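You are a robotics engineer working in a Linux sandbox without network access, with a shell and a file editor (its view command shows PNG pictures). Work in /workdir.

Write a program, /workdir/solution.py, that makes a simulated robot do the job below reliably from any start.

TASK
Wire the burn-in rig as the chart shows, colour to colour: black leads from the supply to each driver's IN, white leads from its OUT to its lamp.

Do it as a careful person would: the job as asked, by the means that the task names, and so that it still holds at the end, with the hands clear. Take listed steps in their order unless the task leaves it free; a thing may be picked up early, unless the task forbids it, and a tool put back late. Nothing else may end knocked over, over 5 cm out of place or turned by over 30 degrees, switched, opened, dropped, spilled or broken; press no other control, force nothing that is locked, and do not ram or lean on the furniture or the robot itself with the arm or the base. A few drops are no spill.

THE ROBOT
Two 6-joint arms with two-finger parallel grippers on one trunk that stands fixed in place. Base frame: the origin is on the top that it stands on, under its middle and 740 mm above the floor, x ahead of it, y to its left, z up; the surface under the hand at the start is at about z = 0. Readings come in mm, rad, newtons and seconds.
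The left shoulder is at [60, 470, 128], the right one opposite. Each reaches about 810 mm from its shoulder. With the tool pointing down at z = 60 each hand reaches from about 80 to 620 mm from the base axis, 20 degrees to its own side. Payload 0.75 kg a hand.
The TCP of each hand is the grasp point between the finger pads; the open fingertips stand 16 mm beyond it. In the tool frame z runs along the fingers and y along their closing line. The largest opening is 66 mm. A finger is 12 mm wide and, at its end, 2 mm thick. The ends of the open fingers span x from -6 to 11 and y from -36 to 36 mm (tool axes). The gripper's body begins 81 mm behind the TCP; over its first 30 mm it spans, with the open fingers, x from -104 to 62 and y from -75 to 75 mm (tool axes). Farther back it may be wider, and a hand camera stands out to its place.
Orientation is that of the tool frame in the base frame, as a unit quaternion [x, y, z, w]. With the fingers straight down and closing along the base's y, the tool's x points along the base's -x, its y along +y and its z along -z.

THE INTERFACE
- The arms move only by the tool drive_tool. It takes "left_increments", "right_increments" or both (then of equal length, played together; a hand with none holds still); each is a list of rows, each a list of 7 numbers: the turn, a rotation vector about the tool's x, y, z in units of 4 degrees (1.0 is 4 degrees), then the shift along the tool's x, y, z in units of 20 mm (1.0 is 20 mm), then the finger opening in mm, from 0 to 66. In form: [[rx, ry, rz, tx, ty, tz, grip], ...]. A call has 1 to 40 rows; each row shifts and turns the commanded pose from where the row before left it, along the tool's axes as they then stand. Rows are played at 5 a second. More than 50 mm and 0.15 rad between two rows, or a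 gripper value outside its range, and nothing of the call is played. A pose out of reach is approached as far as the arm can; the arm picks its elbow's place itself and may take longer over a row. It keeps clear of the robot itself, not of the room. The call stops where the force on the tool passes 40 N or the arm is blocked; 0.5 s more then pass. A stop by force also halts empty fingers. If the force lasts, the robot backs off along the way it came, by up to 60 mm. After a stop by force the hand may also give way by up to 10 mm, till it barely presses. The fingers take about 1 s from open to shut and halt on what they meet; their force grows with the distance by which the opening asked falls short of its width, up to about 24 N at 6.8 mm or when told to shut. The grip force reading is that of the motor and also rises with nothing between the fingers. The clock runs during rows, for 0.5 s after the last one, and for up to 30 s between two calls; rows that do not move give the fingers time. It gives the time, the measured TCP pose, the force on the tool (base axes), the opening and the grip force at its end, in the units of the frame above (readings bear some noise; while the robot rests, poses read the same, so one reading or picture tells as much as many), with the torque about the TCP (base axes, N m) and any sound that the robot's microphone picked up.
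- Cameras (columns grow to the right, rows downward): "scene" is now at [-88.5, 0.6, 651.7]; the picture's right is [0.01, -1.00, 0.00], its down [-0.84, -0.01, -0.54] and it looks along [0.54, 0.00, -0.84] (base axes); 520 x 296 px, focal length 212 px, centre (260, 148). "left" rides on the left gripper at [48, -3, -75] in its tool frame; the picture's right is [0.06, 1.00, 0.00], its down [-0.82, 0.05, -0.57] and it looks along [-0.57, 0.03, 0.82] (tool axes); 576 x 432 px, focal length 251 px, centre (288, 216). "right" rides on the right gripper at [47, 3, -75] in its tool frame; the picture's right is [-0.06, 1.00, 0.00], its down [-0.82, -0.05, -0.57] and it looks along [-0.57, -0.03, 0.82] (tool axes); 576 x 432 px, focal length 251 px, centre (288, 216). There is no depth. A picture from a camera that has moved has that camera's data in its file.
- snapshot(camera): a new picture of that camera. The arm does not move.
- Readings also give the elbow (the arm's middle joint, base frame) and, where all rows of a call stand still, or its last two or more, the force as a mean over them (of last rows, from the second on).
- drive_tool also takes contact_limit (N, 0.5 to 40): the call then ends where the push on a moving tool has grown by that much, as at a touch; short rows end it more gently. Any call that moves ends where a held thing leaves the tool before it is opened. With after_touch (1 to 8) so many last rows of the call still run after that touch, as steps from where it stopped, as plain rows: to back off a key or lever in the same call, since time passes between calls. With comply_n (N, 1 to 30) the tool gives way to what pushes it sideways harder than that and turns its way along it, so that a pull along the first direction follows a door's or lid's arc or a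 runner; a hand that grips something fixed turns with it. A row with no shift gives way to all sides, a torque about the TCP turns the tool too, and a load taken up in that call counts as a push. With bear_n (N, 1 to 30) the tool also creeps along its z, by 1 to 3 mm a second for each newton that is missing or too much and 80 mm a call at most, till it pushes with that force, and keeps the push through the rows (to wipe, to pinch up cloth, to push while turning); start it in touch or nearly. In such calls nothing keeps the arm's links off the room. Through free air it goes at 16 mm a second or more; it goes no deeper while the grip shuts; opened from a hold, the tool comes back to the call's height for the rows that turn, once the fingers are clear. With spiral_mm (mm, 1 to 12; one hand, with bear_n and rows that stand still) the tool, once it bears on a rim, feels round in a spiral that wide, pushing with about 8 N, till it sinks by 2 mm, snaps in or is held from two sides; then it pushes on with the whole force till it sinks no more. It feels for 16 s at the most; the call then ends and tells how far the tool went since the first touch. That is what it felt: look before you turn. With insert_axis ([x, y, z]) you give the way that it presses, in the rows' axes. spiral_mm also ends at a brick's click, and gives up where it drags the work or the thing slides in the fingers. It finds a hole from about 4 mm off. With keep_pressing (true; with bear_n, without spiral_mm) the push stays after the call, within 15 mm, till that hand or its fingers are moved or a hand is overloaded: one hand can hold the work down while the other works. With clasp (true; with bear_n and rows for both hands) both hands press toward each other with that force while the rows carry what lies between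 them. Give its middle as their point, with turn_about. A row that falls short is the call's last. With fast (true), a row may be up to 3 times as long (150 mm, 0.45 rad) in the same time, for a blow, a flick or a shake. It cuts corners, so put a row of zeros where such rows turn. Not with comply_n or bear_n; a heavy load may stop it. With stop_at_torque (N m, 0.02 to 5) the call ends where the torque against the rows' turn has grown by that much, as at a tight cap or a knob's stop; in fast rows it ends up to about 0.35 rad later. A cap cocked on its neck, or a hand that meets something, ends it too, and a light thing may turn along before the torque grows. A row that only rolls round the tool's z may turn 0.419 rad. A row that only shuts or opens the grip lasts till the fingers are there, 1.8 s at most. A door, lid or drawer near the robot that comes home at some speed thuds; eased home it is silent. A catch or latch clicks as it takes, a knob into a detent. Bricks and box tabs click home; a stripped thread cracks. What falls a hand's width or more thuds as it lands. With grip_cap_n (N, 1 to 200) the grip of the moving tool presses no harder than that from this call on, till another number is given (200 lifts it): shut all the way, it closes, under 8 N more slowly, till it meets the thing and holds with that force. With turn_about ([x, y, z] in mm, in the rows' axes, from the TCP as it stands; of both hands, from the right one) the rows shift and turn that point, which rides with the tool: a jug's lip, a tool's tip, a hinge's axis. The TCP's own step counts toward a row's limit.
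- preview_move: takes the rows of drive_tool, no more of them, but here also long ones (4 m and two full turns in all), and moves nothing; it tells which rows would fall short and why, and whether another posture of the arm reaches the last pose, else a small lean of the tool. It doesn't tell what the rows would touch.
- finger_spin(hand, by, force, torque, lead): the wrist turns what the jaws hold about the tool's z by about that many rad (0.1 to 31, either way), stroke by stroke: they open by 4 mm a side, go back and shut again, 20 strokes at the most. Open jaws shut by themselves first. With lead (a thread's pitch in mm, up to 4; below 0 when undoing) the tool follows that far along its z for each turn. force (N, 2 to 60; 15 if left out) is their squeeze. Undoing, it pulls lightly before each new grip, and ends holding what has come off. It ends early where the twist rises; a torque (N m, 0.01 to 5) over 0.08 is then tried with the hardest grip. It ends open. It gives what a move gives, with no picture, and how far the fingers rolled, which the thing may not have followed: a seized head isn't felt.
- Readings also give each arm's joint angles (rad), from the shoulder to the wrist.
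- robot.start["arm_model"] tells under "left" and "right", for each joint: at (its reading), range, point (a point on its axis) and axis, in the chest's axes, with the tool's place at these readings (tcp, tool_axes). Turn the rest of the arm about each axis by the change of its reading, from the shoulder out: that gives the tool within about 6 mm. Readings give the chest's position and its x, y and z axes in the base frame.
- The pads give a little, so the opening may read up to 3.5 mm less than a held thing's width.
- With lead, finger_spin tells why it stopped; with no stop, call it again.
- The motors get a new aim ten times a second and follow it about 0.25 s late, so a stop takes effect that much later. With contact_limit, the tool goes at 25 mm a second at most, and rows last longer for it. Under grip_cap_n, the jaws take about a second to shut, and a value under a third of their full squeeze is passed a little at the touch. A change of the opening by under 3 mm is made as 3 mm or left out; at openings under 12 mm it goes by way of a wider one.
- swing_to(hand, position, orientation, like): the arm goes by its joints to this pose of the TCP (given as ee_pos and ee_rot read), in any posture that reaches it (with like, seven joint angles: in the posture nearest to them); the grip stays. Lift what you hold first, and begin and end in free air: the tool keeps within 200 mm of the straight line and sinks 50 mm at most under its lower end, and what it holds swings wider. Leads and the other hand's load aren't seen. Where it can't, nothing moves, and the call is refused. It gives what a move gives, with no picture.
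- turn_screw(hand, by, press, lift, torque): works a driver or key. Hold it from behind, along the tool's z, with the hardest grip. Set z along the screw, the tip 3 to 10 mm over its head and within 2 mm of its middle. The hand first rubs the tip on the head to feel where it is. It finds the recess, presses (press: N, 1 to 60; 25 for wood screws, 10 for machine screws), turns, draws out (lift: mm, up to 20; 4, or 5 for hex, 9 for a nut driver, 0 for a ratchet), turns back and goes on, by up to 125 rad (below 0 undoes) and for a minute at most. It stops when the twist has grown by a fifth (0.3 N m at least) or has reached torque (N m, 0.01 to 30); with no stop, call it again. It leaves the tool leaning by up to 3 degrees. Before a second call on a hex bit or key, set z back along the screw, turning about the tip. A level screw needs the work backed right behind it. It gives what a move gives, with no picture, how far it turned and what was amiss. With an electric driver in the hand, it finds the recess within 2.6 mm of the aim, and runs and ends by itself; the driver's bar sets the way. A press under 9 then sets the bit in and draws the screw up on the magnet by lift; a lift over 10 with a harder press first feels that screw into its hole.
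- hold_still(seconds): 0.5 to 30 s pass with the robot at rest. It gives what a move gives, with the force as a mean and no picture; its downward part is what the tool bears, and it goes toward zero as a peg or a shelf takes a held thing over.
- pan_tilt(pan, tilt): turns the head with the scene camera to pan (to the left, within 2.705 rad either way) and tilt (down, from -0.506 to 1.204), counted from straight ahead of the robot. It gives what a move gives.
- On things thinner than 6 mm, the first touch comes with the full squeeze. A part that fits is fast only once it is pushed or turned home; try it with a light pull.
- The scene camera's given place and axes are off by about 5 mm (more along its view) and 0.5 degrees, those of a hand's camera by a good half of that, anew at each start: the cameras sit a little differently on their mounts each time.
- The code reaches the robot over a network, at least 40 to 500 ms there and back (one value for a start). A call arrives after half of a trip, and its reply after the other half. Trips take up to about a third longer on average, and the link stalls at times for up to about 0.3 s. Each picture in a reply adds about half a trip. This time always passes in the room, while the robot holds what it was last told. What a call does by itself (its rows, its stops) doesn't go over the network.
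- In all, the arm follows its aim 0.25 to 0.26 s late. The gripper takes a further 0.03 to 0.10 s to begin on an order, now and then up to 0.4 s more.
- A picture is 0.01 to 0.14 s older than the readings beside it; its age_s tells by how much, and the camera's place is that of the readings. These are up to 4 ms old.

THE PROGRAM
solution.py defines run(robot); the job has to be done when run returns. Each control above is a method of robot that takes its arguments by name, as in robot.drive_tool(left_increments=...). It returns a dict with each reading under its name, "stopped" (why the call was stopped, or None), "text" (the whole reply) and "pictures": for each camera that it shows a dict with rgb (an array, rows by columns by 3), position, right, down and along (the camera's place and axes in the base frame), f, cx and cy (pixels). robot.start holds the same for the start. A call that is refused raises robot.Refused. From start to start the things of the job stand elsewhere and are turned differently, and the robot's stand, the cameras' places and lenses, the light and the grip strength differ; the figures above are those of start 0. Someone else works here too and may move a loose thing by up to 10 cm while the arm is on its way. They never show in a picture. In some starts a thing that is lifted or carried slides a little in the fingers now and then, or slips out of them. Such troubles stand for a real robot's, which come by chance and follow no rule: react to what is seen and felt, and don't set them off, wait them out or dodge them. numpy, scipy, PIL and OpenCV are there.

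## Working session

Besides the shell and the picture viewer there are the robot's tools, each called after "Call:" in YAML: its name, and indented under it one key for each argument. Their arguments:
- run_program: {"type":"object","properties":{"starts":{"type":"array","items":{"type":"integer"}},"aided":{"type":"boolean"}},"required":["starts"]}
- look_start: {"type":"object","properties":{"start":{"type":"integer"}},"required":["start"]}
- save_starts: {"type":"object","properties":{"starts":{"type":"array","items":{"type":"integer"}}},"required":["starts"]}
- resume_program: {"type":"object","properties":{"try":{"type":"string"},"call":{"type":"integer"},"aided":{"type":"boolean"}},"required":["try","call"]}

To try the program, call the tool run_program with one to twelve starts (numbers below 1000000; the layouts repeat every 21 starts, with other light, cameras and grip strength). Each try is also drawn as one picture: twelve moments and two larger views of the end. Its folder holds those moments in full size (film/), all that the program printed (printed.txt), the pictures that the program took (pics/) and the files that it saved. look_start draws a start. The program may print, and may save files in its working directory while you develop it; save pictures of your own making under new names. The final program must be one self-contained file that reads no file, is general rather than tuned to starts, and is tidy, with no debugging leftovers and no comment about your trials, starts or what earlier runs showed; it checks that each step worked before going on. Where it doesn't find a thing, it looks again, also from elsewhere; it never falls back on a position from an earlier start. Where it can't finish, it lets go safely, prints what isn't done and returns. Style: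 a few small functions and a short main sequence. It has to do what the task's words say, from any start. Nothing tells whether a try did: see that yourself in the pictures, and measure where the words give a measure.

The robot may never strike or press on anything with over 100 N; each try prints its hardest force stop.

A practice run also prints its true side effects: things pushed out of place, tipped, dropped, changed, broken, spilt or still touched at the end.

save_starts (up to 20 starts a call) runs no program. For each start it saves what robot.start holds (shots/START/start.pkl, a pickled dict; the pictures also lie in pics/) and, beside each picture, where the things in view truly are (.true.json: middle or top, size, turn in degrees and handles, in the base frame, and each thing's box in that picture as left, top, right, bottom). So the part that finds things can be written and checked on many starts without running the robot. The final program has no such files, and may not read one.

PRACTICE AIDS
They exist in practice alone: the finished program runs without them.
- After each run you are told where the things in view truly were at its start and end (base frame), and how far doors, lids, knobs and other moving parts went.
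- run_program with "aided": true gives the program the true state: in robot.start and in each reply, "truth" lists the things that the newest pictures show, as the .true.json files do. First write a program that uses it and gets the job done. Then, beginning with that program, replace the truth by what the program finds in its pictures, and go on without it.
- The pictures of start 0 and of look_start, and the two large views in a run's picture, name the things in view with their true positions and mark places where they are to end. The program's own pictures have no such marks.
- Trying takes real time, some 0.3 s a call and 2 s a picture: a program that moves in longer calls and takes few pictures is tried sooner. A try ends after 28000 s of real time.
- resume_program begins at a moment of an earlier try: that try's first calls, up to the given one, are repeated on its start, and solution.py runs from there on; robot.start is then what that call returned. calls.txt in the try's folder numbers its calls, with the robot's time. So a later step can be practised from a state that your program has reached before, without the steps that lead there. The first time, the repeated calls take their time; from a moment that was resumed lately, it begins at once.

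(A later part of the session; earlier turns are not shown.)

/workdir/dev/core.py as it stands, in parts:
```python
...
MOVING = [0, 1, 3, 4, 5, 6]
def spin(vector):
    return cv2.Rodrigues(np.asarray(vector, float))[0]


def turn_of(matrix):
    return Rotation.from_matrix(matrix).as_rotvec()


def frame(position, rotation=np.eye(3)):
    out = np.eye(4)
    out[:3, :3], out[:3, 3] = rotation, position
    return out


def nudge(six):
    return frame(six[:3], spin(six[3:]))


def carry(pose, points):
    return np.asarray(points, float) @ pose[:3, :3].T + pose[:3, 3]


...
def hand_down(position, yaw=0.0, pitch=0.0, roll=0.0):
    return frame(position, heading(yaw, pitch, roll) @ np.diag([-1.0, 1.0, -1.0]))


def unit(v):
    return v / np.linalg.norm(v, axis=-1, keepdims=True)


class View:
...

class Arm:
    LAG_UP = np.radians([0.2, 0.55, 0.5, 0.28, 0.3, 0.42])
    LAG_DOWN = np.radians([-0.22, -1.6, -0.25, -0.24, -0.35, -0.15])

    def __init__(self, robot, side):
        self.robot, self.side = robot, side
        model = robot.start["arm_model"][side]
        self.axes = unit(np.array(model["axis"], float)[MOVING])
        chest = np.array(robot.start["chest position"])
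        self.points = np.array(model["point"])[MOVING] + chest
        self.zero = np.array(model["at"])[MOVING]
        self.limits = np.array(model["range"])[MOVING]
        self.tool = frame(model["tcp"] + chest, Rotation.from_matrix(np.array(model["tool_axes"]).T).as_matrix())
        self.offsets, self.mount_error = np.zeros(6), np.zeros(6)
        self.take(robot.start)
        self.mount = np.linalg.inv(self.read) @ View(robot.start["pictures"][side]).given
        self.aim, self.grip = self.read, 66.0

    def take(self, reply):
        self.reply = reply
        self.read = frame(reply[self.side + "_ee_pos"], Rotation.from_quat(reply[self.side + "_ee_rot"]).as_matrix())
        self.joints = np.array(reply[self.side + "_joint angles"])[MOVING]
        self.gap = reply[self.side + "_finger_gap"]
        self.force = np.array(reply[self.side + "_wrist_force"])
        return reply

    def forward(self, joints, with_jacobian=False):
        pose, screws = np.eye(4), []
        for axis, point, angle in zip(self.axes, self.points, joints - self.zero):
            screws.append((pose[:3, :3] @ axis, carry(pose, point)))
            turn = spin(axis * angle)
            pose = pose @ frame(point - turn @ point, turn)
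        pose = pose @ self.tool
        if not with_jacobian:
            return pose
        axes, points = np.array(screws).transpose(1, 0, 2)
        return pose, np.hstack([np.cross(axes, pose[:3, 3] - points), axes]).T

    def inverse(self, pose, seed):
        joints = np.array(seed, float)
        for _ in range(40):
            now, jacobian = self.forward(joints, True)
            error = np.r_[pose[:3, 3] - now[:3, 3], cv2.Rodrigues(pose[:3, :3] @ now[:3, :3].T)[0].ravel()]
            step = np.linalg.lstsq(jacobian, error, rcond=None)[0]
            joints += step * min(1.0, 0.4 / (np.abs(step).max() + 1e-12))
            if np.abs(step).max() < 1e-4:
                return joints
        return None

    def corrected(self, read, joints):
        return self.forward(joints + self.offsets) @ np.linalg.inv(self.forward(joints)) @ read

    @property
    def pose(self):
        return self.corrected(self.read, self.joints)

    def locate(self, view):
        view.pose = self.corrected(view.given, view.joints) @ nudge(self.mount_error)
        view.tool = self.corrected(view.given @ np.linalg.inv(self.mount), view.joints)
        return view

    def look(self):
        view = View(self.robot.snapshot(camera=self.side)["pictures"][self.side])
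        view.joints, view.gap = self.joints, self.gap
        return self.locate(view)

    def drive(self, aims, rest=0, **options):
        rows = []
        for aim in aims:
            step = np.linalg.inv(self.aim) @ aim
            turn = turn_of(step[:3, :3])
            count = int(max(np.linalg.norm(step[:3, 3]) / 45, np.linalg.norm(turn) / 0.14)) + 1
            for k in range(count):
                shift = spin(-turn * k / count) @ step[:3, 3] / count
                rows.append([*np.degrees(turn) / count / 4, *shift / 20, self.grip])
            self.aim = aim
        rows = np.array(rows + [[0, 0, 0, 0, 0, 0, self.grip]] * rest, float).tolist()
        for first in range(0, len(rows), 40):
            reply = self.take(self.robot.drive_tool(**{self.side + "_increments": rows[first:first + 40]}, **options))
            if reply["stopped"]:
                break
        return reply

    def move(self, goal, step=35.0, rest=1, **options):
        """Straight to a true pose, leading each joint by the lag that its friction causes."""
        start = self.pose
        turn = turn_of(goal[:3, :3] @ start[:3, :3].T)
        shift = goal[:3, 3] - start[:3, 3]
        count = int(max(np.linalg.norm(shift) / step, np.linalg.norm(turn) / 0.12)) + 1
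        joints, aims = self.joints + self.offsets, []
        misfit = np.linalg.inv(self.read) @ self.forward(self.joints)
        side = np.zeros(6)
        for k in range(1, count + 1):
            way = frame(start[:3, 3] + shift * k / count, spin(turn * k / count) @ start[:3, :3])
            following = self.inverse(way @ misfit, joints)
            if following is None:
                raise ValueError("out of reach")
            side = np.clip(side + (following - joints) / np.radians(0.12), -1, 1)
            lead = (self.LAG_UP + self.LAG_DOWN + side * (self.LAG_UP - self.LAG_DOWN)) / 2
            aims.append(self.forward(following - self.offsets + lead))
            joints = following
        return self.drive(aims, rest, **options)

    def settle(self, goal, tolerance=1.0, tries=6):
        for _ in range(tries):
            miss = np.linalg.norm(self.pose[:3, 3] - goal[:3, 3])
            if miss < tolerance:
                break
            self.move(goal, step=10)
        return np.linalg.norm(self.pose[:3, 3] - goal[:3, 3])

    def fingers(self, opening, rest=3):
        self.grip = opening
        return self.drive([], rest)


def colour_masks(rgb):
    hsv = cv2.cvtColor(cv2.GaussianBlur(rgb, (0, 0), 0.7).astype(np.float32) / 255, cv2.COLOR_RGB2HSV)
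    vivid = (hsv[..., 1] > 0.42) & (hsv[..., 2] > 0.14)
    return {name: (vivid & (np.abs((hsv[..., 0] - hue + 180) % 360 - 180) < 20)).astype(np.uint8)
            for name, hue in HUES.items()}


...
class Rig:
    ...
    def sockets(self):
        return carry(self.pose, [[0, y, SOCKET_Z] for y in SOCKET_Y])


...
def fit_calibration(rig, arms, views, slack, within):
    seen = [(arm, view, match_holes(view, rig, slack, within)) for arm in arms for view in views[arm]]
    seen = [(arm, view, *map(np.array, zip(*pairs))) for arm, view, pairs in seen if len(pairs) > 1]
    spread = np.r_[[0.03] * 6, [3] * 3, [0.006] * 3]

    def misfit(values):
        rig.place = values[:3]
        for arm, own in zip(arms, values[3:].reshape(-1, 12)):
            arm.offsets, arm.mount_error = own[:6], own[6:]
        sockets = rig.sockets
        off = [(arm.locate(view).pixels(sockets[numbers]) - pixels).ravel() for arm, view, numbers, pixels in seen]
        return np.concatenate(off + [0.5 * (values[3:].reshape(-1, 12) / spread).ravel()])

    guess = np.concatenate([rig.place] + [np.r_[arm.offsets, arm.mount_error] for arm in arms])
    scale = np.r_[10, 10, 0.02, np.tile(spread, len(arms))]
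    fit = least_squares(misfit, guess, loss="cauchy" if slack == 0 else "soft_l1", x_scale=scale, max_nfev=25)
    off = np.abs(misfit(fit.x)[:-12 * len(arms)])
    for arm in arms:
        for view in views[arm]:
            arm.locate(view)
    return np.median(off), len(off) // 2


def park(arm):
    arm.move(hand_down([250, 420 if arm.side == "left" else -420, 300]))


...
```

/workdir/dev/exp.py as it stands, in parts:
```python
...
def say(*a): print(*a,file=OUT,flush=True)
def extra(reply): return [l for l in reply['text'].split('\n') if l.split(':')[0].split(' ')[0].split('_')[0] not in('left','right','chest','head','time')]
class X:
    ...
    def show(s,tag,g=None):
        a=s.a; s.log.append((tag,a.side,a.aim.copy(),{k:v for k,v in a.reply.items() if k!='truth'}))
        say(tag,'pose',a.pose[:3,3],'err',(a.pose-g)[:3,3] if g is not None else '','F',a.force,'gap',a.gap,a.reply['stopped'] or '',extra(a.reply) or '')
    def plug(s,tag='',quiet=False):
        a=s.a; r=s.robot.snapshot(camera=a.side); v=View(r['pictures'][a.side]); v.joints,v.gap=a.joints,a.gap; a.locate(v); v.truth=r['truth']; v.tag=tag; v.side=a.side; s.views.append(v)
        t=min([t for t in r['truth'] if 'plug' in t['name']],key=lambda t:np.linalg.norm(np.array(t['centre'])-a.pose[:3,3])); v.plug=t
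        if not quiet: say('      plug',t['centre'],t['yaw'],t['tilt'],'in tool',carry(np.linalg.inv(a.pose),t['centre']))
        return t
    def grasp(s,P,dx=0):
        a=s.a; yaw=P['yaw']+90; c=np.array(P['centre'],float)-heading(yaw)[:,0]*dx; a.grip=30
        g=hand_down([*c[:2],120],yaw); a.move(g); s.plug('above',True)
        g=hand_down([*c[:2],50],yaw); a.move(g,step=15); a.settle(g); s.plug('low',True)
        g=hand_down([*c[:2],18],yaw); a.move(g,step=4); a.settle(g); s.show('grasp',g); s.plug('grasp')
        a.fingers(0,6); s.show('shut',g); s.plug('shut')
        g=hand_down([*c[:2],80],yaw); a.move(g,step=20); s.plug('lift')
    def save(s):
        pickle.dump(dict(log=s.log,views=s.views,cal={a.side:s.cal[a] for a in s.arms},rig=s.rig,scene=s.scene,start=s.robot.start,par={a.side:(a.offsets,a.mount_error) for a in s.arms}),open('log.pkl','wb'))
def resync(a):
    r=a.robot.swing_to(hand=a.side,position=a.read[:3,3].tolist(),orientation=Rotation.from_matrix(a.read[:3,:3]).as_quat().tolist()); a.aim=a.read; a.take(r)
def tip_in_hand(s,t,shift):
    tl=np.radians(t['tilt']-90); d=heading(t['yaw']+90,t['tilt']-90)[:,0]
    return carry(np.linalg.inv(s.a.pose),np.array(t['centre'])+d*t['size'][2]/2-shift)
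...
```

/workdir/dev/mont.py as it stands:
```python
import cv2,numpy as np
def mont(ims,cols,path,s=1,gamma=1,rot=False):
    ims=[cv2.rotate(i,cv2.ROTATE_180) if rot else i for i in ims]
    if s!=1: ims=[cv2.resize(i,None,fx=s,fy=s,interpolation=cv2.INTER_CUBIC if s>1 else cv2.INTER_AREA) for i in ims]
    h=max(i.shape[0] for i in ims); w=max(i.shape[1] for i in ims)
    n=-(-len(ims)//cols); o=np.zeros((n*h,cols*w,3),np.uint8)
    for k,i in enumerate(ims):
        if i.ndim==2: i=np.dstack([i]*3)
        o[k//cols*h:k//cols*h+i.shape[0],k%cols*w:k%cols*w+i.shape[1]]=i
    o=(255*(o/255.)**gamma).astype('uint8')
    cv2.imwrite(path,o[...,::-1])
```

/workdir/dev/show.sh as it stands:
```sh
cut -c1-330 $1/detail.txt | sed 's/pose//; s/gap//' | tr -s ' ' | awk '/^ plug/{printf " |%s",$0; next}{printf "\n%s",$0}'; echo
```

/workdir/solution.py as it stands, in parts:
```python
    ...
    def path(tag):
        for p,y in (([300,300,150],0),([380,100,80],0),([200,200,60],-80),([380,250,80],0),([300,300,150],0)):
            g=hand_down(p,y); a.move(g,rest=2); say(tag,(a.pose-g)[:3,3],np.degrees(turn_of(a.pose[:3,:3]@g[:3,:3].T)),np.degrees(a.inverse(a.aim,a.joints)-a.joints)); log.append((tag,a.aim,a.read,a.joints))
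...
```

Call:
run_program:
  starts: [0]
  aided: true

```text
start 0: the program ran to its end; ended at 83 s after 36 calls; force stops 0; side effects: none; picture: runs/010_start0/film.png
truly, at the start (base frame, mm): black lead middle [369.0, 313.0, 3.0]; round plug middle [366.0, 469.0, 6.0], turned 0.0 degrees; round plug middle [368.0, 156.0, 6.0], turned -180.0 degrees; black lead middle [337.0, -60.0, 3.0]; round plug middle [381.0, 89.0, 6.0], turned -17.0 degrees; round plug middle [289.0, -209.0, 6.0], turned 163.0 degrees; black lead middle [315.0, 214.0, 3.0]; round plug middle [347.0, 367.0, 6.0], turned -12.0 degrees; round plug middle [281.0, 61.0, 6.0], turned 168.0 degrees; black lead middle [395.0, -129.0, 3.0]; round plug middle [394.0, 27.0, 6.0], turned 0.0 degrees; round plug middle [393.0, -285.0, 6.0], turned 180.0 degrees; white lead middle [80.0, 152.0, 3.0]; flat plug middle [39.0, 333.0, 6.0], turned 12.0 degrees; flat plug middle [115.0, -31.0, 6.0], turned -167.0 degrees; white lead middle [142.0, -76.0, 4.0]
truly, at the end (base frame, mm): black lead middle [369.0, 313.0, 3.0]; round plug middle [366.0, 469.0, 6.0], turned 0.0 degrees; round plug middle [368.0, 156.0, 6.0], turned -180.0 degrees; black lead middle [337.0, -60.0, 3.0]; round plug middle [381.0, 89.0, 6.0], turned -17.0 degrees; round plug middle [289.0, -209.0, 6.0], turned 163.0 degrees; black lead middle [315.0, 214.0, 3.0]; round plug middle [347.0, 367.0, 6.0], turned -12.0 degrees; round plug middle [281.0, 61.0, 6.0], turned 168.0 degrees; black lead middle [395.0, -129.0, 3.0]; round plug middle [394.0, 27.0, 6.0], turned 0.0 degrees; round plug middle [393.0, -285.0, 6.0], turned 180.0 degrees; white lead middle [80.0, 152.0, 3.0]; flat plug middle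 [39.0, 333.0, 6.0], turned 12.0 degrees; flat plug middle [115.0, -31.0, 6.0], turned -167.0 degrees; white lead middle [142.0, -76.0, 4.0]
```

```bash
cd /workdir; cut -c1-900 runs/010_start0/detail.txt
```

```text
{'stopped': None, 'text': 'every row is in reach', 'every row is in reach': '', 'truth': [{'name': 'black lead', 'centre': [369.0, 313.0, 3.0], 'corners': [[368.0, 178.0, 6.0], [366.0, 447.0, 6.0], [366.0, 447.0, 6.0], [368.0, 178.0, 6.0]], 'top_z': 6.0}, {'name': 'round plug', 'centre': [366.0, 469.0, 6.0], 'size': [14.0, 12.0, 45.0], 'yaw': 0.0, 'tilt': 90, 'foot_top_z': [0.0, 12.0]}, {'name': 'round plug', 'centre': [368.0, 156.0, 6.0], 'size': [14.0, 12.0, 45.0], 'yaw': -180.0, 'tilt': 90, 'foot_top_z': [0.0, 12.0]}, {'name': 'black lead', 'centre': [337.0, -60.0, 3.0], 'corners': [[375.0, 69.0, 6.0], [375.0, 69.0, 6.0], [295.0, -189.0, 6.0], [295.0, -189.0, 6.0]], 'top_z': 6.0}, {'name': 'round plug', 'centre': [381.0, 89.0, 6.0], 'size': [14.0, 12.0, 45.0], 'yaw': -17.0, 'tilt': 90, 'foot_top_z': [0.0, 12.0]}, {'name': 'round plug', 'centre': [289.0, -209.0, 6.0], 'size': [14.0, 12
{'stopped': None, 'text': 'left hand would fall short: row 1 (row 1: the arm is stretched; short by 645.0 mm and 0.0 rad; no clear posture reaches the last pose from here)', 'left hand would fall short': 'row 1 (row 1: the arm is stretched; short by 645.0 mm and 0.0 rad; no clear posture reaches the last pose from here)', 'truth': [{'name': 'black lead', 'centre': [369.0, 313.0, 3.0], 'corners': [[368.0, 178.0, 6.0], [366.0, 447.0, 6.0], [366.0, 447.0, 6.0], [368.0, 178.0, 6.0]], 'top_z': 6.0}, {'name': 'round plug', 'centre': [366.0, 469.0, 6.0], 'size': [14.0, 12.0, 45.0], 'yaw': 0.0, 'tilt': 90, 'foot_top_z': [0.0, 12.0]}, {'name': 'round plug', 'centre': [368.0, 156.0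, 6.0], 'size': [14.0, 12.0, 45.0], 'yaw': -180.0, 'tilt': 90, 'foot_top_z': [0.0, 12.0]}, {'name': 'black lead', 'centre': [337.0, -60.0, 3.0], 'corners': [[375.0, 69.0, 6.0], [375.0, 69.0, 6.0], [295.0, -189.0, 6.0], [
first [-0.8  0.6  4.6] [-0.92 -0.69  0.11] [-0.16 -0.55  0.21 -0.07 -0.08 -0.03]
first [-0.5  2.3 -0.9] [ 0.46  0.   -0.  ] [ 0.16  0.7  -0.58  0.08  0.07  0.25]
first [-0.7  0.5  3.2] [-0.38 -0.28  0.14] [ 0.14 -0.99  0.41  0.33 -0.33 -0.37]
first [-1.9  0.5 -1.3] [-0.11  0.11  0.23] [-0.21  0.8  -0.83 -0.03  0.55  0.26]
first [-1.7  1.3  3.9] [-0.34 -0.34  0.23] [ 0.29 -0.69  0.22 -0.42  0.1   0.24]
again [ 0.4 -0.2  0.7] [-0.46 -0.46  0.11] [ 0.19  0.9  -0.41 -0.25  0.11 -0.06]
again [-1.7  0.3 -1.1] [ 0.23 -0.    0.46] [ 0.04  0.54 -0.4   0.    0.23 -0.22]
again [ 1.7 -1.   3.4] [-0.19 -0.59 -0.02] [ 0.11 -1.16  0.75  0.38 -0.57 -0.56]
again [-0.3 -0.7  0.5] [-0.34  0.34  0.34] [-0.09  0.59 -0.2  -0.18  0.11  0.34]
again [-1.1  1.2  4.4] [-0.46 -0.46  0.46] [ 0.34 -0.58  0.36 -0.37  0.19  0.27]
[] None [-2.3  3.2 -4.2] [0.34 0.34 0.  ]
swing target [-1.4  0.7 -2.5] [-0.11  0.11 -0.  ] [-0.09 -1.55 -0.08  0.16  0.04 -0.05]
swing target [ -3.1   2.  -11.5] [1.26 0.8  0.34] [ 0.03 -0.45 -0.78 -0.11  0.44 -0.17]
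swing target [-2.   0.3 -1.9] [0.13 0.34 0.39] [ 0.02 -1.75  0.17  0.05 -0.09 -0.6 ]
swing target [-3.4  3.9 -7.3] [0.92 0.92 0.23] [-0.12  0.11 -1.09 -0.09  0.3   0.2 ]
swing target [-2.  3. -1.] [0.23 0.57 0.46] [ 0.42 -1.52  0.12  0.19 -0.1   0.37]
[] None [-2.6  2.9 -3.8] [ 0.34  0.34 -0.11]
swing read [ 2.2 -1.5  0.7] [-0.34 -0.    0.46] [-0.12 -1.92  0.94 -0.01 -0.32 -0.41]
swing read [ 1.1 -2.3 -5.5] [0.8  0.34 0.23] [ 0.08 -0.89  1.15  0.04 -0.54 -0.02]
swing read [ 1.5 -3.7  2.5] [ 0.01 -0.16  0.3 ] [ 0.04 -1.89  1.41  0.39 -0.87 -0.66]
swing read [-1.3 -0.8 -2. ] [0.23 0.46 0.11] [-0.33  0.11 -0.09  0.14 -0.04  0.11]
swing read [ 0.7 -2.5  0.8] [0.11 0.11 0.46] [-0.16 -1.99  1.01 -0.23  0.02 -0.3 ]
["stopped in row 1 (left hand): the force on the tool changed by as much as was asked; the commanded pose now lies on the row's line, as far along as the tool got"] stopped in row 1 (left hand): the force on the tool changed by as much as was asked; the commanded pose now lies on the row's line, as far along as the tool got
contact [-0.5 -0.5  2.2] [-0.34 -0.46  0.46] [-0.41 -1.08  0.4   0.01 -0.33 -0.59]
contact [-2.5 -1.4 -3.4] [0.46 0.23 0.34] [-0.11  0.14 -0.39  0.11  0.23 -0.46]
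contact [ 1.3 -0.4 -0. ] [-0.1  -0.66  0.39] [-0.11 -1.45  0.43  0.56 -0.1  -1.16]
contact [-3.6  0.  -2.5] [0.23 0.34 0.46] [-0.44  0.72 -0.96  0.3   0.59 -0.35]
contact [-1.9 -0.2  2.9] [-0.23 -0.23  0.46] [-0.11 -1.01  0.45 -0.12  0.04 -0.25]
[] None [297.  299.6 152.4]
bear [-0.4 -0.2 -1.1] [-0.    0.11  0.34] [-0.43  0.51 -0.43 -0.07 -0.2  -0.64]
bear [-1.8  1.6 -4.1] [0.46 0.23 0.11] [ 0.11  0.46 -0.82  0.01  0.46  0.07]
bear [-1.3 -1.7  0.7] [-0.29 -0.35  0.46] [-0.26 -1.55  0.39  0.48  0.1  -1.13]
bear [-2.6 -1.4 -3. ] [-0.    0.23  0.57] [-0.46  0.49 -0.62  0.17  0.59 -0.45]
bear [-2.5 -0.8  1.3] [-0.46 -0.46  0.23] [-0.14 -0.95 -0.04 -0.33  0.57 -0.4 ]
```

```bash
cd /workdir; python3 -c "
import sys,pickle; sys.path.insert(0,'dev')
from mont import *
from core import *
L=pickle.load(open('runs/009_start0/log.pkl','rb'))
V=L['views']; print([(i,v.tag) for i,v in enumerate(V)])
ims=[V[i].rgb[130:400,190:390] for i in (2,3,5,6,7,8,9)]+[V[i].rgb[130:400,190:390] for i in (33,34,36)]
mont(ims,5,'dev/m0.png',1.9,0.7,True)
"
```

```text
[(0, 'above'), (1, 'low'), (2, 'grasp'), (3, 'shut'), (4, 'lift'), (5, 'front'), (6, 'near'), (7, 'push'), (8, 'open'), (9, 'up'), (10, 'above'), (11, 'low'), (12, 'grasp'), (13, 'shut'), (14, 'lift'), (15, 'front'), (16, 'near'), (17, 'push'), (18, 'push'), (19, 'push'), (20, 'push'), (21, 'push'), (22, 'push'), (23, 'push'), (24, 'push'), (25, 'push'), (26, 'push'), (27, 'push'), (28, 'push'), (29, 'open'), (30, 'up'), (31, 'above'), (32, 'low'), (33, 'grasp'), (34, 'shut'), (35, 'lift'), (36, 'front'), (37, 'near'), (38, 'push'), (39, 'open'), (40, 'up'), (41, 'end')]
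```

View /workdir/dev/m0.png

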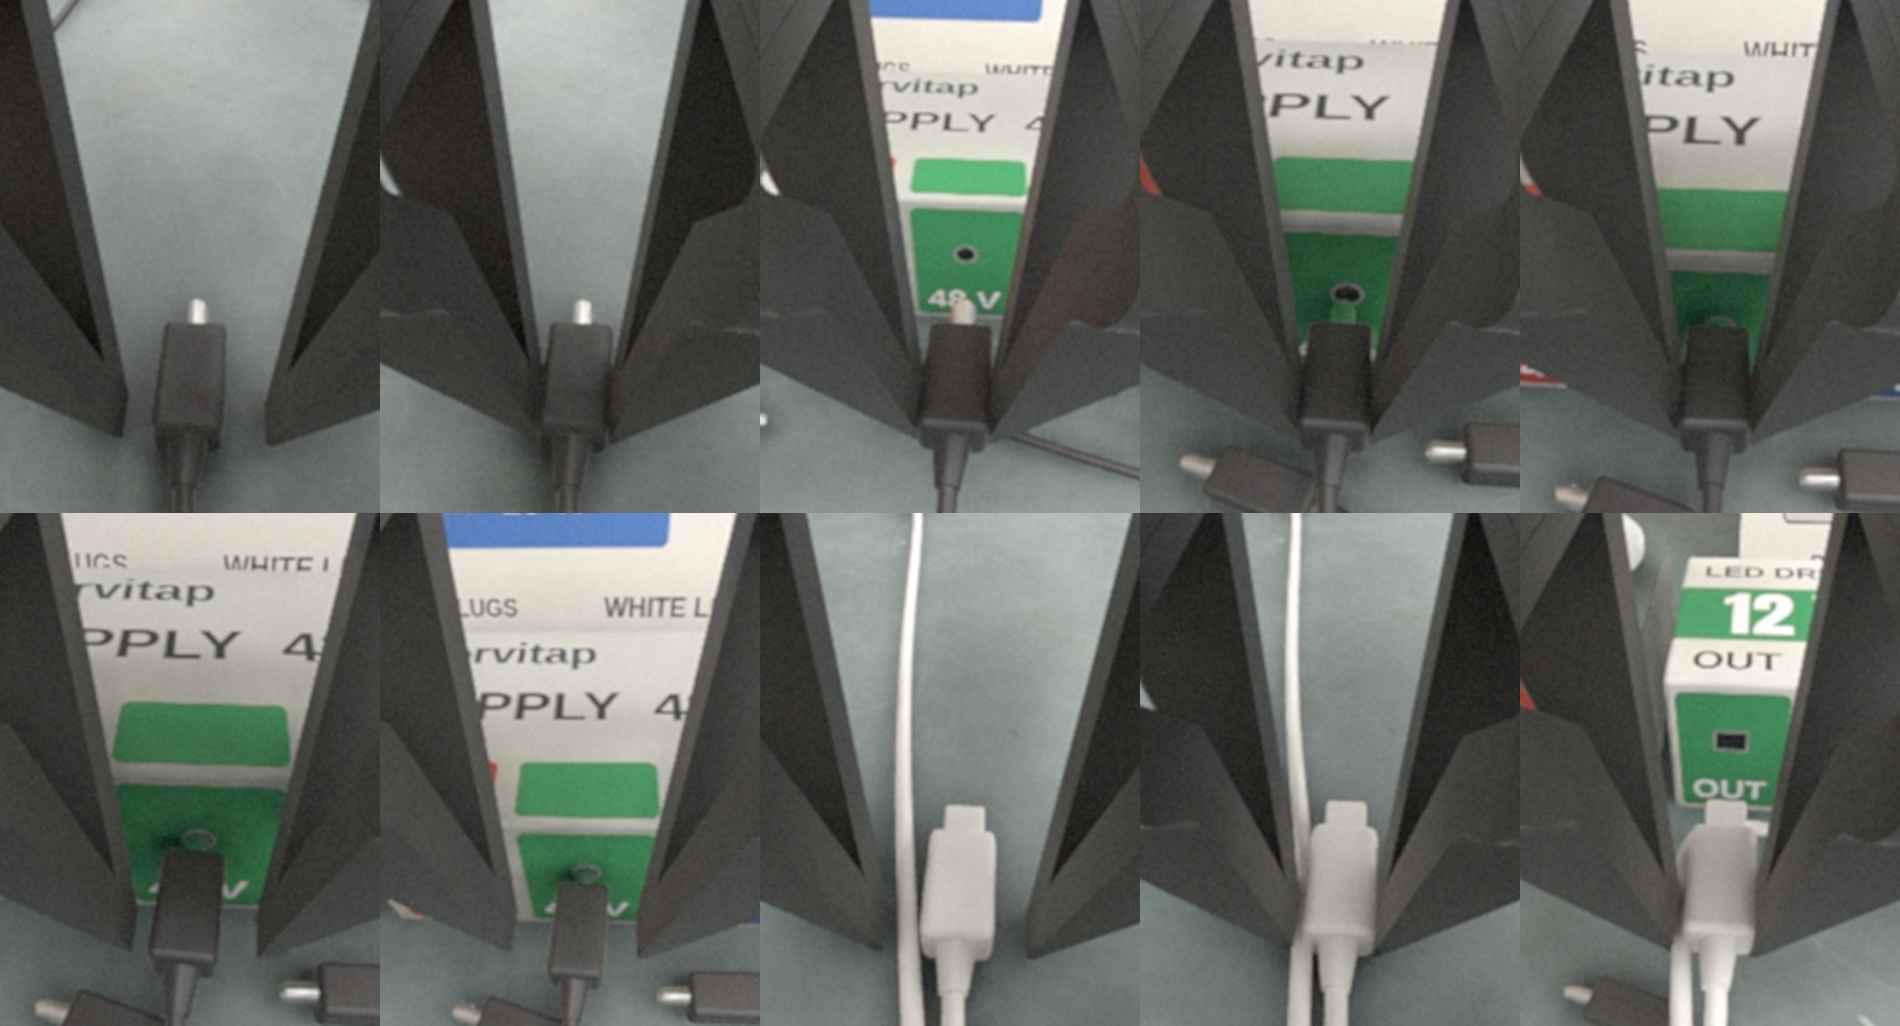

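```bash
cd /workdir; ls runs/006_start0; cat runs/006_start0/solution.py; head -c 3000 runs/006_start0/printed.txt
```

```text
calls.txt
film
film.png
log.pkl
pics
printed.txt
solution.py
import sys; sys.path.insert(0,'/workdir/dev')
from h import *; from kin import *
def run(robot):
    s=H(robot); s.quiet=True; M=robot.start['arm_model']['left']; out=[]
    s.go('right',[250,-420,300],down())
    r=s.go('left',[370,150,100],down(),hold=2)
    q0=ik(M,r['left_joint angles'],*s.cmd['left'])
    def goq(q,tag,**k):
        _,p,R=screws(M,q); r=s.go('left',p,Rot.from_matrix(R).as_matrix(),**k); out.append((tag,q.copy(),r))
    for j in (0,1,3,4,5,6):
        for a in [0.4*k for k in list(range(1,7))+list(range(5,-7,-1))+list(range(-5,1))]:
            q=q0.copy(); q[j]+=np.radians(a); goq(q,j)
    rng=np.random.default_rng(0)
    for k in range(12):
        q=q0+np.radians(rng.uniform(-5,5,7))*[1,1,0,1,1,1,1]
        goq(q,'move',step=40 if k<6 else 8); goq(q,'hold',hold=4)
        rw=[]; p0,R0=s.cmd['left']
        for n,a in enumerate((1.6,-1.3,1.0,-0.75,0.5,-0.3,0.15,0)):
            _,p,R=screws(M,q+np.radians(a)*np.array([1,1,0,1,1,1,1])); R=Rot.from_matrix(R).as_matrix()
            rw+=rows(p0,R0,p,R,66)+[[0,0,0,0,0,0,66]]*(k%2); p0,R0=p,R
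        out.append(('dither%d'%(k%2),q,robot.drive_tool(left_increments=rw)))
    pickle.dump((M,out),open('log.pkl','wb'))
```

```bash
cd /workdir; python3 -c "
import pickle,numpy as np
np.set_printoptions(precision=2,suppress=True,linewidth=220)
for st in (0,3):
  M,out=pickle.load(open(f'runs/006_start{st}/log.pkl','rb'))
  q0=out[23][1]
  for j in (0,1,3,4,5,6):
    o=[(q[j],r['left_joint angles'][j]) for t,q,r in out if t==j]; o=np.degrees(np.array(o)-q0[j])
    if j==0: print('cmd',o[:,0])
    print(j,'  ',o[:,1])
  for t,q,r in out[144:144+18]: print(t,np.degrees(q-np.array(r['left_joint angles'])))
"
```

```text
cmd [ 0.4  0.8  1.2  1.6  2.   2.4  2.   1.6  1.2  0.8  0.4  0.  -0.4 -0.8 -1.2 -1.6 -2.  -2.4 -2.  -1.6 -1.2 -0.8 -0.4  0. ]
0    [ 0.22  0.62  1.02  1.31  1.71  2.23  2.11  1.83  1.42  1.08  0.62  0.22 -0.18 -0.7  -0.98 -1.5  -1.78 -2.19 -2.13 -1.78 -1.38 -1.1  -0.58 -0.12]
1    [-0.27  0.25  0.77  1.17  1.28  1.85  1.85  1.97  1.85  1.85  1.85  1.74  1.28  1.17  0.48  0.08 -0.32 -0.84 -0.95 -0.95 -0.95 -0.95 -0.95 -0.67]
3    [-0.22  0.18  0.53  0.98  1.21  2.02  2.02  1.79  1.61  0.98  0.53  0.01 -0.28 -0.62 -1.19 -1.42 -1.88 -2.11 -2.17 -1.77 -1.59 -1.19 -0.68 -0.51]
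4    [ 0.13  0.36  0.88  1.57  1.68  2.14  2.14  1.85  1.45  1.05  0.54  0.13 -0.21 -0.55 -0.95 -1.35 -1.81 -2.16 -2.16 -1.93 -1.64 -1.24 -0.84 -0.32]
5    [ 0.13  0.59  0.59  1.73  1.79  2.02  2.19  2.13  1.39  1.33  0.59  0.53 -0.27 -0.39 -1.08 -1.19 -1.99 -2.11 -2.11 -1.82 -1.59 -1.19 -0.79 -0.22]
6    [ 0.05  0.05  1.08  1.36  1.36  1.88  1.88  1.65  1.36  1.13  0.33 -0.07 -0.24 -0.47 -1.27 -1.44 -1.73 -2.13 -2.25 -1.84 -1.56 -1.27 -0.93 -0.47]
move [ 0.17 -1.35  0.   -0.32  0.48 -0.18  0.22]
hold [ 0.06 -1.23  0.   -0.26  0.19 -0.18  0.22]
dither0 [ 0.06 -0.66  0.    0.14 -0.04 -0.07 -0.01]
move [ 0.41  0.7   0.    0.23 -0.24  0.18 -0.13]
hold [ 0.41  0.47  0.    0.05 -0.01  0.3   0.16]
dither1 [ 0.18 -0.44  0.    0.17 -0.01  0.07 -0.01]
move [ 0.18 -1.37  0.   -0.51  0.33 -0.27  0.05]
hold [ 0.18 -1.32  0.   -0.4   0.21 -0.1   0.05]
dither0 [ 0.18 -0.4   0.   -0.57 -0.07  0.42  0.34]
move [ 0.03  0.54  0.   -0.06  0.08  0.26  0.64]
hold [ 0.15  0.54  0.   -0.06  0.08  0.15  0.58]
dither1 [ 0.15 -0.32  0.    0.23 -0.15  0.09  0.06]
move [ 0.26 -0.64  0.   -0.61 -0.12 -0.09 -0.08]
hold [ 0.26 -0.52  0.   -0.61  0.11  0.02 -0.02]
dither0 [ 0.14 -0.52  0.    0.08 -0.   -0.09  0.09]
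move [ 0.   -1.71  0.    0.43  0.22 -0.21 -0.11]
hold [ 0.23 -1.42  0.    0.03 -0.07  0.13  0.06]
dither1 [ 0.23 -0.68  0.   -0.08 -0.07  0.19  0.35]
cmd [ 0.4  0.8  1.2  1.6  2.   2.4  2.   1.6  1.2  0.8  0.4  0.  -0.4 -0.8 -1.2 -1.6 -2.  -2.4 -2.  -1.6 -1.2 -0.8 -0.4  0. ]
0    [ 0.11  0.51  1.02  1.42  1.82  2.28  2.23  1.82  1.48  1.02  0.68  0.22 -0.12 -0.58 -0.98 -1.38 -1.79 -2.13 -2.13 -1.73 -1.33 -0.93 -0.58 -0.12]
1    [-0.14  0.15  0.89  0.95  1.47  2.04  2.04  2.04  2.04  2.04  1.98  1.58  0.95  0.95  0.26 -0.02 -0.42 -1.05 -1.05 -1.05 -1.05 -1.05 -1.05 -0.54]
3    [ 0.16  0.16  0.97  0.97  1.77  1.77  1.88  1.88  1.48  0.97  0.68  0.68 -0.24 -0.41 -0.41 -1.04 -1.44 -1.9  -1.9  -1.9  -1.33 -0.81 -0.7  -0.29]
4    [ 0.25  0.88  0.88  1.34  1.86  2.37  1.97  1.97  1.57  1.17  0.66  0.14 -0.2  -0.61 -0.95 -1.35 -1.75 -2.15 -2.04 -2.04 -1.41 -0.83 -0.72  0.14]
5    [ 0.43  0.43  0.72  1.    2.15  2.21  1.92  1.92  1.4   1.    0.95  0.54  0.14 -0.2  -0.6  -1.17 -1.8  -1.98 -2.21 -2.09 -1.   -1.   -0.89  0.14]
6    [ 0.16  0.45  0.85  1.08  1.65  1.77  1.77  1.77  1.25  0.85  0.68  0.34 -0.52 -0.64 -0.75 -1.84 -1.84 -2.07 -2.07 -2.07 -1.96 -0.93 -0.87 -0.47]
move [ 0.29 -1.25  0.   -1.05  0.07  0.49  0.33]
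hold [ 0.29 -1.25  0.   -0.82  0.07  0.43  0.33]
dither0 [ 0.06 -0.56  0.   -0.24 -0.04 -0.08  0.1 ]
move [ 0.3   0.35  0.    1.05 -0.24 -0.47 -0.24]
hold [ 0.3   0.29  0.    0.87 -0.13 -0.47 -0.24]
dither1 [ 0.07 -0.34  0.   -0.21 -0.01  0.17  0.16]
move [ 0.07 -1.33  0.   -0.67  0.15 -0.52  0.1 ]
hold [ 0.07 -1.21  0.   -0.49  0.15 -0.11  0.1 ]
dither0 [ 0.01 -0.7   0.    0.02 -0.08  0.   -0.07]
move [-0.25  0.41  0.    0.59  0.19 -0.04  0.18]
hold [-0.08  0.35  0.    0.59 -0.16 -0.27  0.06]
dither1 [ 0.15 -0.33  0.   -0.16 -0.21 -0.16  0.18]
move [ 0.26 -0.53  0.   -0.82 -0.24 -0.11 -0.31]
hold [ 0.15 -0.53  0.   -0.82  0.11  0.07 -0.2 ]
dither0 [ 0.15 -0.48  0.   -0.07 -0.01  0.3   0.09]
move [-0.11 -1.21  0.    0.28  0.1   0.11 -0.34]
hold [-0.11 -1.09  0.   -0.06 -0.01  0.29 -0.23]
dither1 [ 0.    0.11  0.    0.05 -0.3  -0.12 -0.11]
```

```bash
cd /workdir; python3 - <<'E'
s=open('dev/core.py').read()
a=s.index('class Arm:'); b=s.index('def colour_masks')
new='''class Arm:
    FRICTION = np.radians([0.21, 1.05, 0.4, 0.26, 0.3, 0.3])
    SAG = np.radians([0, 0.1, 0.2, 0, 0, 0])
    STIFFNESS = np.array([130, 80, 300, 50, 120, 8]) * 1000.0

    def __init__(self, robot, side):
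        self.robot, self.side = robot, side
        model = robot.start["arm_model"][side]
        self.axes = unit(np.array(model["axis"], float)[MOVING])
        chest = np.array(robot.start["chest position"])
        self.points = np.array(model["point"])[MOVING] + chest
        self.zero = np.array(model["at"])[MOVING]
        self.limits = np.array(model["range"])[MOVING]
        self.tool = frame(model["tcp"] + chest, Rotation.from_matrix(np.array(model["tool_axes"]).T).as_matrix())
        self.offsets, self.mount_error = np.zeros(6), np.zeros(6)
        self.take(robot.start)
        self.mount = np.linalg.inv(self.read) @ View(robot.start["pictures"][side]).given
        self.aim, self.grip, self.bias = self.read, 66.0, self.SAG.copy()

    def take(self, reply):
        self.reply = reply
        self.read = frame(reply[self.side + "_ee_pos"], Rotation.from_quat(reply[self.side + "_ee_rot"]).as_matrix())
        self.joints = self.inverse(self.read, np.array(reply[self.side + "_joint angles"])[MOVING])
        self.gap = reply[self.side + "_finger_gap"]
        self.force = np.array(reply[self.side + "_wrist_force"])
        return reply

    def forward(self, joints, with_jacobian=False):
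        pose, screws = np.eye(4), []
        for axis, point, angle in zip(self.axes, self.points, joints - self.zero):
            screws.append((pose[:3, :3] @ axis, carry(pose, point)))
            turn = spin(axis * angle)
            pose = pose @ frame(point - turn @ point, turn)
        pose = pose @ self.tool
        if not with_jacobian:
            return pose
        axes, points = np.array(screws).transpose(1, 0, 2)
        return pose, np.hstack([np.cross(axes, pose[:3, 3] - points), axes]).T

    def inverse(self, pose, seed):
        joints = np.array(seed, float)
        for _ in range(40):
            now, jacobian = self.forward(joints, True)
            error = np.r_[pose[:3, 3] - now[:3, 3], turn_of(pose[:3, :3] @ now[:3, :3].T)]
            step = np.linalg.lstsq(jacobian, error, rcond=None)[0]
            joints += step * min(1.0, 0.4 / (np.abs(step).max() + 1e-12))
            if np.abs(step).max() < 1e-4:
                return joints
        return None

    @property
    def pose(self):
        return self.forward(self.joints + self.offsets)

    def locate(self, view):
        view.tool = self.forward(view.joints + self.offsets)
        view.pose = view.tool @ self.mount @ nudge(self.mount_error)
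        return view

    def look(self):
        view = View(self.robot.snapshot(camera=self.side)["pictures"][self.side])
        view.joints, view.gap = self.inverse(view.given @ np.linalg.inv(self.mount), self.joints), self.gap
        return self.locate(view)

    def anchor(self):
        """Makes the commanded pose a known one."""
        self.aim, self.bias = self.read, self.SAG.copy()
        self.take(self.robot.swing_to(hand=self.side, position=self.aim[:3, 3].tolist(),
                                      orientation=Rotation.from_matrix(self.aim[:3, :3]).as_quat().tolist()))

    def drive(self, aims, rest=0, **options):
        rows = []
        for aim in aims:
            step = np.linalg.inv(self.aim) @ aim
            turn = turn_of(step[:3, :3])
            count = int(max(np.linalg.norm(step[:3, 3]) / 45, np.linalg.norm(turn) / 0.14)) + 1
            for k in range(count):
                shift = spin(-turn * k / count) @ step[:3, 3] / count
                rows.append([*np.degrees(turn) / count / 4, *shift / 20, self.grip])
            self.aim = aim
        rows = np.array(rows + [[0, 0, 0, 0, 0, 0, self.grip]] * rest, float).tolist()
        for first in range(0, len(rows), 40):
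            reply = self.take(self.robot.drive_tool(**{self.side + "_increments": rows[first:first + 40]}, **options))
            if reply["stopped"]:
                self.aim, self.bias = self.read, np.zeros(6)
                return False
        return True

    def follow(self, poses, push=(0, 0, 0), rest=1):
        """Through true poses, leading each joint by the lag that its friction and the wanted push cause."""
        joints, side, aims = self.joints + self.offsets, np.zeros(6), []
        for pose, force in zip(poses, np.broadcast_to(push, (len(poses), 3))):
            following = self.inverse(pose, joints)
            if following is None:
                raise ValueError("out of reach")
            side = np.clip(side + (following - joints) / np.radians(0.1), -1, 1)
            give = force @ self.forward(following, True)[1][:3] / self.STIFFNESS
            aims.append(self.forward(following - self.offsets + self.bias + side * self.FRICTION + give))
            joints = following
        return self.drive(aims, rest)

    def move(self, goal, step=35.0, rest=1, push=(0, 0, 0)):
        return self.follow(line(self.pose, goal, step), push, rest)

    def settle(self, goal, tolerance=1.0, tries=8):
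        for _ in range(tries):
            if np.linalg.norm(self.pose[:3, 3] - goal[:3, 3]) < tolerance:
                break
            self.move(goal, step=10)
            self.bias += 0.5 * np.clip(self.inverse(goal, self.joints) - self.offsets - self.joints, -0.02, 0.02)
        return np.linalg.norm(self.pose[:3, 3] - goal[:3, 3])

    def fingers(self, opening, rest=3):
        self.grip = opening
        return self.drive([], rest)


def line(start, goal, step):
    turn = turn_of(goal[:3, :3] @ start[:3, :3].T)
    shift = goal[:3, 3] - start[:3, 3]
    count = int(max(np.linalg.norm(shift) / step, np.linalg.norm(turn) / 0.12)) + 1
    return [frame(start[:3, 3] + shift * k / count, spin(turn * k / count) @ start[:3, :3]) for k in range(1, count + 1)]


'''
s=s[:a]+new+s[b:]
s=s.replace('''    for arm in arms:
        park(arm)
    robot.pan''','''    for arm in arms:
        arm.anchor()
        park(arm)
    robot.pan''').replace("SAG = np.radians([0, 0.1, 0.2, 0, 0, 0])","SAG = np.radians([0, 0.1, 0.3, 0, 0, 0])")
open('dev/core.py','w').write(s)
s=open('dev/exp.py').read()
s=s[:s.index('def resync')]+s[s.index('def tip_in_hand'):s.index('KP=np')]
s=s.replace("v.joints,v.gap=a.joints,a.gap;","v.joints,v.gap=a.inverse(v.given@np.linalg.inv(a.mount),a.joints),a.gap;")
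s=s.replace("not in('left','right','chest','head','time')","not in('left','right','chest','head','time','stops')")
s=s.replace("'F',a.force,'gap',a.gap,a.reply['stopped'] or '',","'rot',np.degrees(turn_of(a.pose[:3,:3]@g[:3,:3].T)) if g is not None else '','F',a.force,a.gap,")
s=s.replace("say(tag,'pose',a.pose[:3,3],'err'","say(tag,'err'")
open('dev/exp.py','w').write(s)
E
cat > solution.py <<'E'
import sys; sys.path.insert(0,'/workdir/dev')
from exp import *
def run(robot):
    s=X(robot); a=s.a; rig=s.rig
    shift=np.array([420-rig.place[0],50*np.sign(rig.place[1])-rig.place[1],0])
    R=sorted([t for t in robot.start['truth'] if t['name']=='round plug' and t['centre'][1]>50 and abs(t['yaw'])>90],key=lambda t:t['centre'][0])
    for P,k in ((R[0],7),(R[1],5),(dict(centre=[255,128,6],yaw=160,flat=1),2)):
        a.move(hand_down([250,200,150],-45))
        if 'flat' in P:
            a.move(hand_down([230,150,120],-90)); P=s.plug('find')
            if P['name']!='flat plug': break
        s.grasp(P)
        S=rig.sockets[k]; say('socket',S)
        a.move(hand_down([300,S[1],100],-45),step=25)
        g=hand_down(S+[-70,0,40],0); a.move(g,step=25); t=s.plug('front')
        inhand=tip_in_hand(s,t,shift)
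        def at(d): 
            g=hand_down([0,0,0],0); g[:3,3]=S+d-g[:3,:3]@inhand; return g
        g0=at([0,0,0])
        g=at([-15,0,0]); a.move(g,step=10); a.settle(g); say('bias',np.degrees(a.bias))
        g=at([-2,0,0]); a.move(g,step=2); a.settle(g,.6); s.show('near',g0); s.plug('near'); say('bias',np.degrees(a.bias))
        a.move(at([1,0,0]),push=[2,0,0]); s.show('touch',g0); s.plug('touch')
        for r in (1,2,3):
            if (a.pose-g0)[0,3]>2: break
            a.follow([at([1.5,r*np.cos(t),r*np.sin(t)]) for t in np.arange(13)*np.pi/6]+[at([1.5,0,0])],push=[4,0,0]); s.show('circle %d'%r,g0); s.plug('circle')
        for f in (2,4,6,8,10,12,14,16,18,20,22,24):
            d=(a.pose-g0)[0,3]
            ok=a.move(at([d+2,0,0]),push=[f,0,0],rest=2); s.show('press %d'%f,g0); s.plug('push')
            if extra(a.reply) or a.force[0]<-34: break
        a.move(a.pose); s.show('relax',g0); s.plug('relax')
        a.fingers(26,5); s.show('open',g0); s.plug('open')
        a.move(frame([-5,0,40])@a.pose); s.plug('up'); a.anchor()
    park(a); s.plug('end'); robot.snapshot(camera='scene')
    s.save()
E
```

```text
(no output)
```

Call:
run_program:
  starts: [0]
  aided: true

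```text
start 0: the program ran to its end; ended at 205 s after 156 calls; force stops 0; side effects: none; picture: runs/011_start0/film.png
truly, at the start (base frame, mm): black lead middle [369.0, 313.0, 3.0]; round plug middle [366.0, 469.0, 6.0], turned 0.0 degrees; round plug middle [368.0, 156.0, 6.0], turned -180.0 degrees; black lead middle [337.0, -60.0, 3.0]; round plug middle [381.0, 89.0, 6.0], turned -17.0 degrees; round plug middle [289.0, -209.0, 6.0], turned 163.0 degrees; black lead middle [315.0, 214.0, 3.0]; round plug middle [347.0, 367.0, 6.0], turned -12.0 degrees; round plug middle [281.0, 61.0, 6.0], turned 168.0 degrees; black lead middle [395.0, -129.0, 3.0]; round plug middle [394.0, 27.0, 6.0], turned 0.0 degrees; round plug middle [393.0, -285.0, 6.0], turned 180.0 degrees; white lead middle [80.0, 152.0, 3.0]; flat plug middle [39.0, 333.0, 6.0], turned 12.0 degrees; flat plug middle [115.0, -31.0, 6.0], turned -167.0 degrees; white lead middle [142.0, -76.0, 4.0]
truly, at the end (base frame, mm): black lead middle [333.0, 269.0, 13.0]; round plug middle [349.0, 416.0, 6.0], turned -23.0 degrees; round plug middle [407.0, 167.0, 36.0], turned -90.0 degrees; black lead middle [337.0, -60.0, 3.0]; round plug middle [381.0, 89.0, 6.0], turned -17.0 degrees; round plug middle [289.0, -209.0, 6.0], turned 163.0 degrees; black lead middle [329.0, 172.0, 13.0]; round plug middle [335.0, 321.0, 6.0], turned -18.0 degrees; round plug middle [407.0, 71.0, 36.0], turned -90.0 degrees; black lead middle [395.0, -129.0, 3.0]; round plug middle [394.0, 27.0, 6.0], turned 0.0 degrees; round plug middle [393.0, -285.0, 6.0], turned 180.0 degrees; white lead middle [80.0, 152.0, 3.0]; flat plug middle [39.0, 333.0, 6.0], turned 12.0 degrees; flat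 plug middle [115.0, -31.0, 6.0], turned -167.0 degrees; white lead middle [142.0, -76.0, 4.0]
calibration (np.float64(0.11098806776726633), 66) [419.3  47.5   0. ]
```

```bash
cd /workdir; sh dev/show.sh runs/011_start0
```

```text
grasp err [-0.1 0.2 -0.4] rot [ 0. -0.1 0.1] F [ 3.5 -6. -0.9] 30.1  | plug [281.0, 61.0, 6.0] 168.0 90 in tool [-0.2 0.2 11.6]
shut err [-1. -0.3 -0.5] rot [-0.1 0.3 0.3] F [ 1.6 -2.9 -1. ] 13.1  | plug [279.0, 62.0, 6.0] 168.0 90 in tool [ 1.1 -1.2 11.5] | plug [280.0, 63.0, 67.0] 168.0 90 in tool [ 0.8 -0.4 11. ]
socket [419.3 68.5 36. ] | plug [350.0, 69.0, 64.0] -90.0 90 in tool [-1.3 1.9 11.3]
bias [-0. -1.4 -0.3 0.1 -0.2 -0.1]
near err [-1.8 -0. -0.3] rot [ 0. -0. -0.] F [-0.3 0.9 -2.8] 13.1  | plug [396.0, 71.0, 36.0] -90.0 90 in tool [-1.6 1.8 10.9]
bias [ 0. -1.9 -0. 0.2 -0.3 -0.1]
touch err [1.2 0.1 0.5] rot [-0.2 -0.1 -0.3] F [-11.5 10. -1.8] 13.1  | plug [399.0, 71.0, 36.0] -90.0 90 in tool [-1.6 1.8 11.8]
circle 1 err [2.7 0.3 0.5] rot [-0.2 -0.4 -0.4] F [-11.3 8. -6.7] 13.1  | plug [400.0, 71.0, 36.0] -90.0 90 in tool [-1. 1.5 11.7]
press 2 err [ 2.8 -0. 0.6] rot [-0. 0.3 0.1] F [-12.7 11.9 -1.2] 13.1  | plug [400.0, 71.0, 36.0] -90.0 89 in tool [-1.1 1.9 11.8]
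press 4 err [ 4.9 -0.1 0.5] rot [-0.2 0.1 0. ] F [-8.8 4.3 4.8] 13.1  | plug [402.0, 71.0, 36.0] -90.0 90 in tool [-0.9 1.9 11.7]
press 6 err [5. 0.1 0.5] rot [-0.1 0.2 -0.4] F [-18.3 10.7 -2.6] 13.1  | plug [402.0, 71.0, 36.0] -91.0 90 in tool [-0.8 1.7 11.7]
press 8 err [ 5.5 -0. 0.6] rot [-0. 0.2 0. ] F [-23.1 12.2 -2.2] 13.1  | plug [403.0, 71.0, 36.0] -90.0 89 in tool [-1.4 1.8 11.8]
press 10 err [9.6 0.5 0.3] rot [-0.3 -0.5 -0.4] F [-20.4 7. -3.6] 13.1 ['heard: snap'] | plug [407.0, 71.0, 36.0] -90.0 90 in tool [-1.2 1.4 11.5]
relax err [9.7 0.3 0.2] rot [-0.3 -0.5 -0.2] F [ 4.6 -5.6 3. ] 13.1  | plug [407.0, 71.0, 36.0] -90.0 90 in tool [-1.1 1.6 11.4]
open err [ 9.1 -0.5 -1. ] rot [-0.6 -0.4 -0.5] F [ 5.9 -8.6 0.2] 25.9  | plug [407.0, 71.0, 36.0] -90.0 90 in tool [-1.6 2.5 10.3] | plug [407.0, 71.0, 36.0] -90.0 90 in tool [-7.4 3.7 49.9]
grasp err [-0.2 -0.5 -0.6] rot [-0. 0.1 0.2] F [ 1.1 -2.7 8.3] 29.8  | plug [368.0, 156.0, 6.0] -180.0 90 in tool [ 0.5 0.2 11.4]
shut err [ 0.9 -0.6 -0.8] rot [-0.3 0. 0. ] F [ 1.6 -1.6 8.6] 13.1  | plug [369.0, 156.0, 6.0] -180.0 90 in tool [ 0.7 0.1 11.2] | plug [368.0, 158.0, 68.0] -179.0 90 in tool [ 0.9 0. 10.7]
socket [419.3 164.5 36. ] | plug [352.0, 167.0, 63.0] -90.0 90 in tool [-0.7 2. 11.9]
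bias [ 0. -1.2 -0.3 0.1 -0.1 -0.1]
near err [-1.7 0.2 0.4] rot [ 0.2 -0.1 0. ] F [-2.5 3.3 -0.1] 13.1  | plug [396.0, 167.0, 37.0] -90.0 90 in tool [-0.9 1.9 11.4]
bias [-0. -1.3 -0.2 0.2 -0.2 -0.2]
touch err [0.8 0.4 0.1] rot [-0.2 0.2 -0.2] F [-8.9 5.5 -0.2] 13.1  | plug [399.0, 167.0, 36.0] -90.0 89 in tool [-1.5 1.7 12. ]
circle 1 err [ 2.5 0.5 -0. ] rot [-0.2 -0.5 -0.4] F [-8.8 4.3 -6.2] 13.1  | plug [400.0, 167.0, 37.0] -91.0 89 in tool [-0.6 1.6 11. ]
press 2 err [2.3 0.3 0.1] rot [ 0.1 0.2 -0.1] F [-12.1 7.2 1.5] 13.1  | plug [400.0, 167.0, 36.0] -90.0 89 in tool [-1. 1.7 12.1]
press 4 err [4. 0.4 0.2] rot [-0.1 0.1 -0. ] F [-9.8 3.7 2. ] 13.1  | plug [402.0, 167.0, 36.0] -90.0 89 in tool [-1.3 1.7 12.1]
press 6 err [4.4 0.5 0. ] rot [-0.1 -0. -0. ] F [-15.5 7.1 -0.1] 13.1  | plug [402.0, 167.0, 36.0] -90.0 89 in tool [-0.8 1.6 12. ]
press 8 err [5.3 0.5 0. ] rot [-0. 0.1 -0.4] F [-19. 7.2 0. ] 13.1  | plug [403.0, 167.0, 36.0] -91.0 89 in tool [-0.9 1.6 12. ]
press 10 err [5.7 0.5 0.1] rot [ 0.1 0.3 -0.1] F [-22.7 7.1 0.5] 13.1  | plug [403.0, 167.0, 37.0] -90.0 89 in tool [-0.6 1.5 11. ]
press 12 err [ 9.7 0.3 -0.3] rot [-0.1 -0.3 0.1] F [-18.7 4. 0.8] 13.1 ['heard: snap'] | plug [407.0, 167.0, 36.0] -90.0 89 in tool [-0.5 1.8 11.7]
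relax err [ 9.7 0.2 -0.3] rot [-0.1 -0.2 0.1] F [-2.4 2.6 -0.8] 13.1  | plug [407.0, 167.0, 36.0] -90.0 89 in tool [-0.4 1.9 11.7]
open err [ 9.9 0.1 -0.2] rot [-0.1 -0.2 0.1] F [-0.5 2.4 -0.7] 25.9  | plug [407.0, 167.0, 36.0] -90.0 89 in tool [-0.2 2. 11.8] | plug [407.0, 167.0, 36.0] -90.0 89 in tool [-5.6 1.8 47.8] | plug [407.0, 167.0, 36.0] -90.0 89 in tool [ 12.1 179.6 70.5] | plug [349.0, 416.0, 6.0] -23.0 90 in tool [-104.3 -7. 288.2]
```

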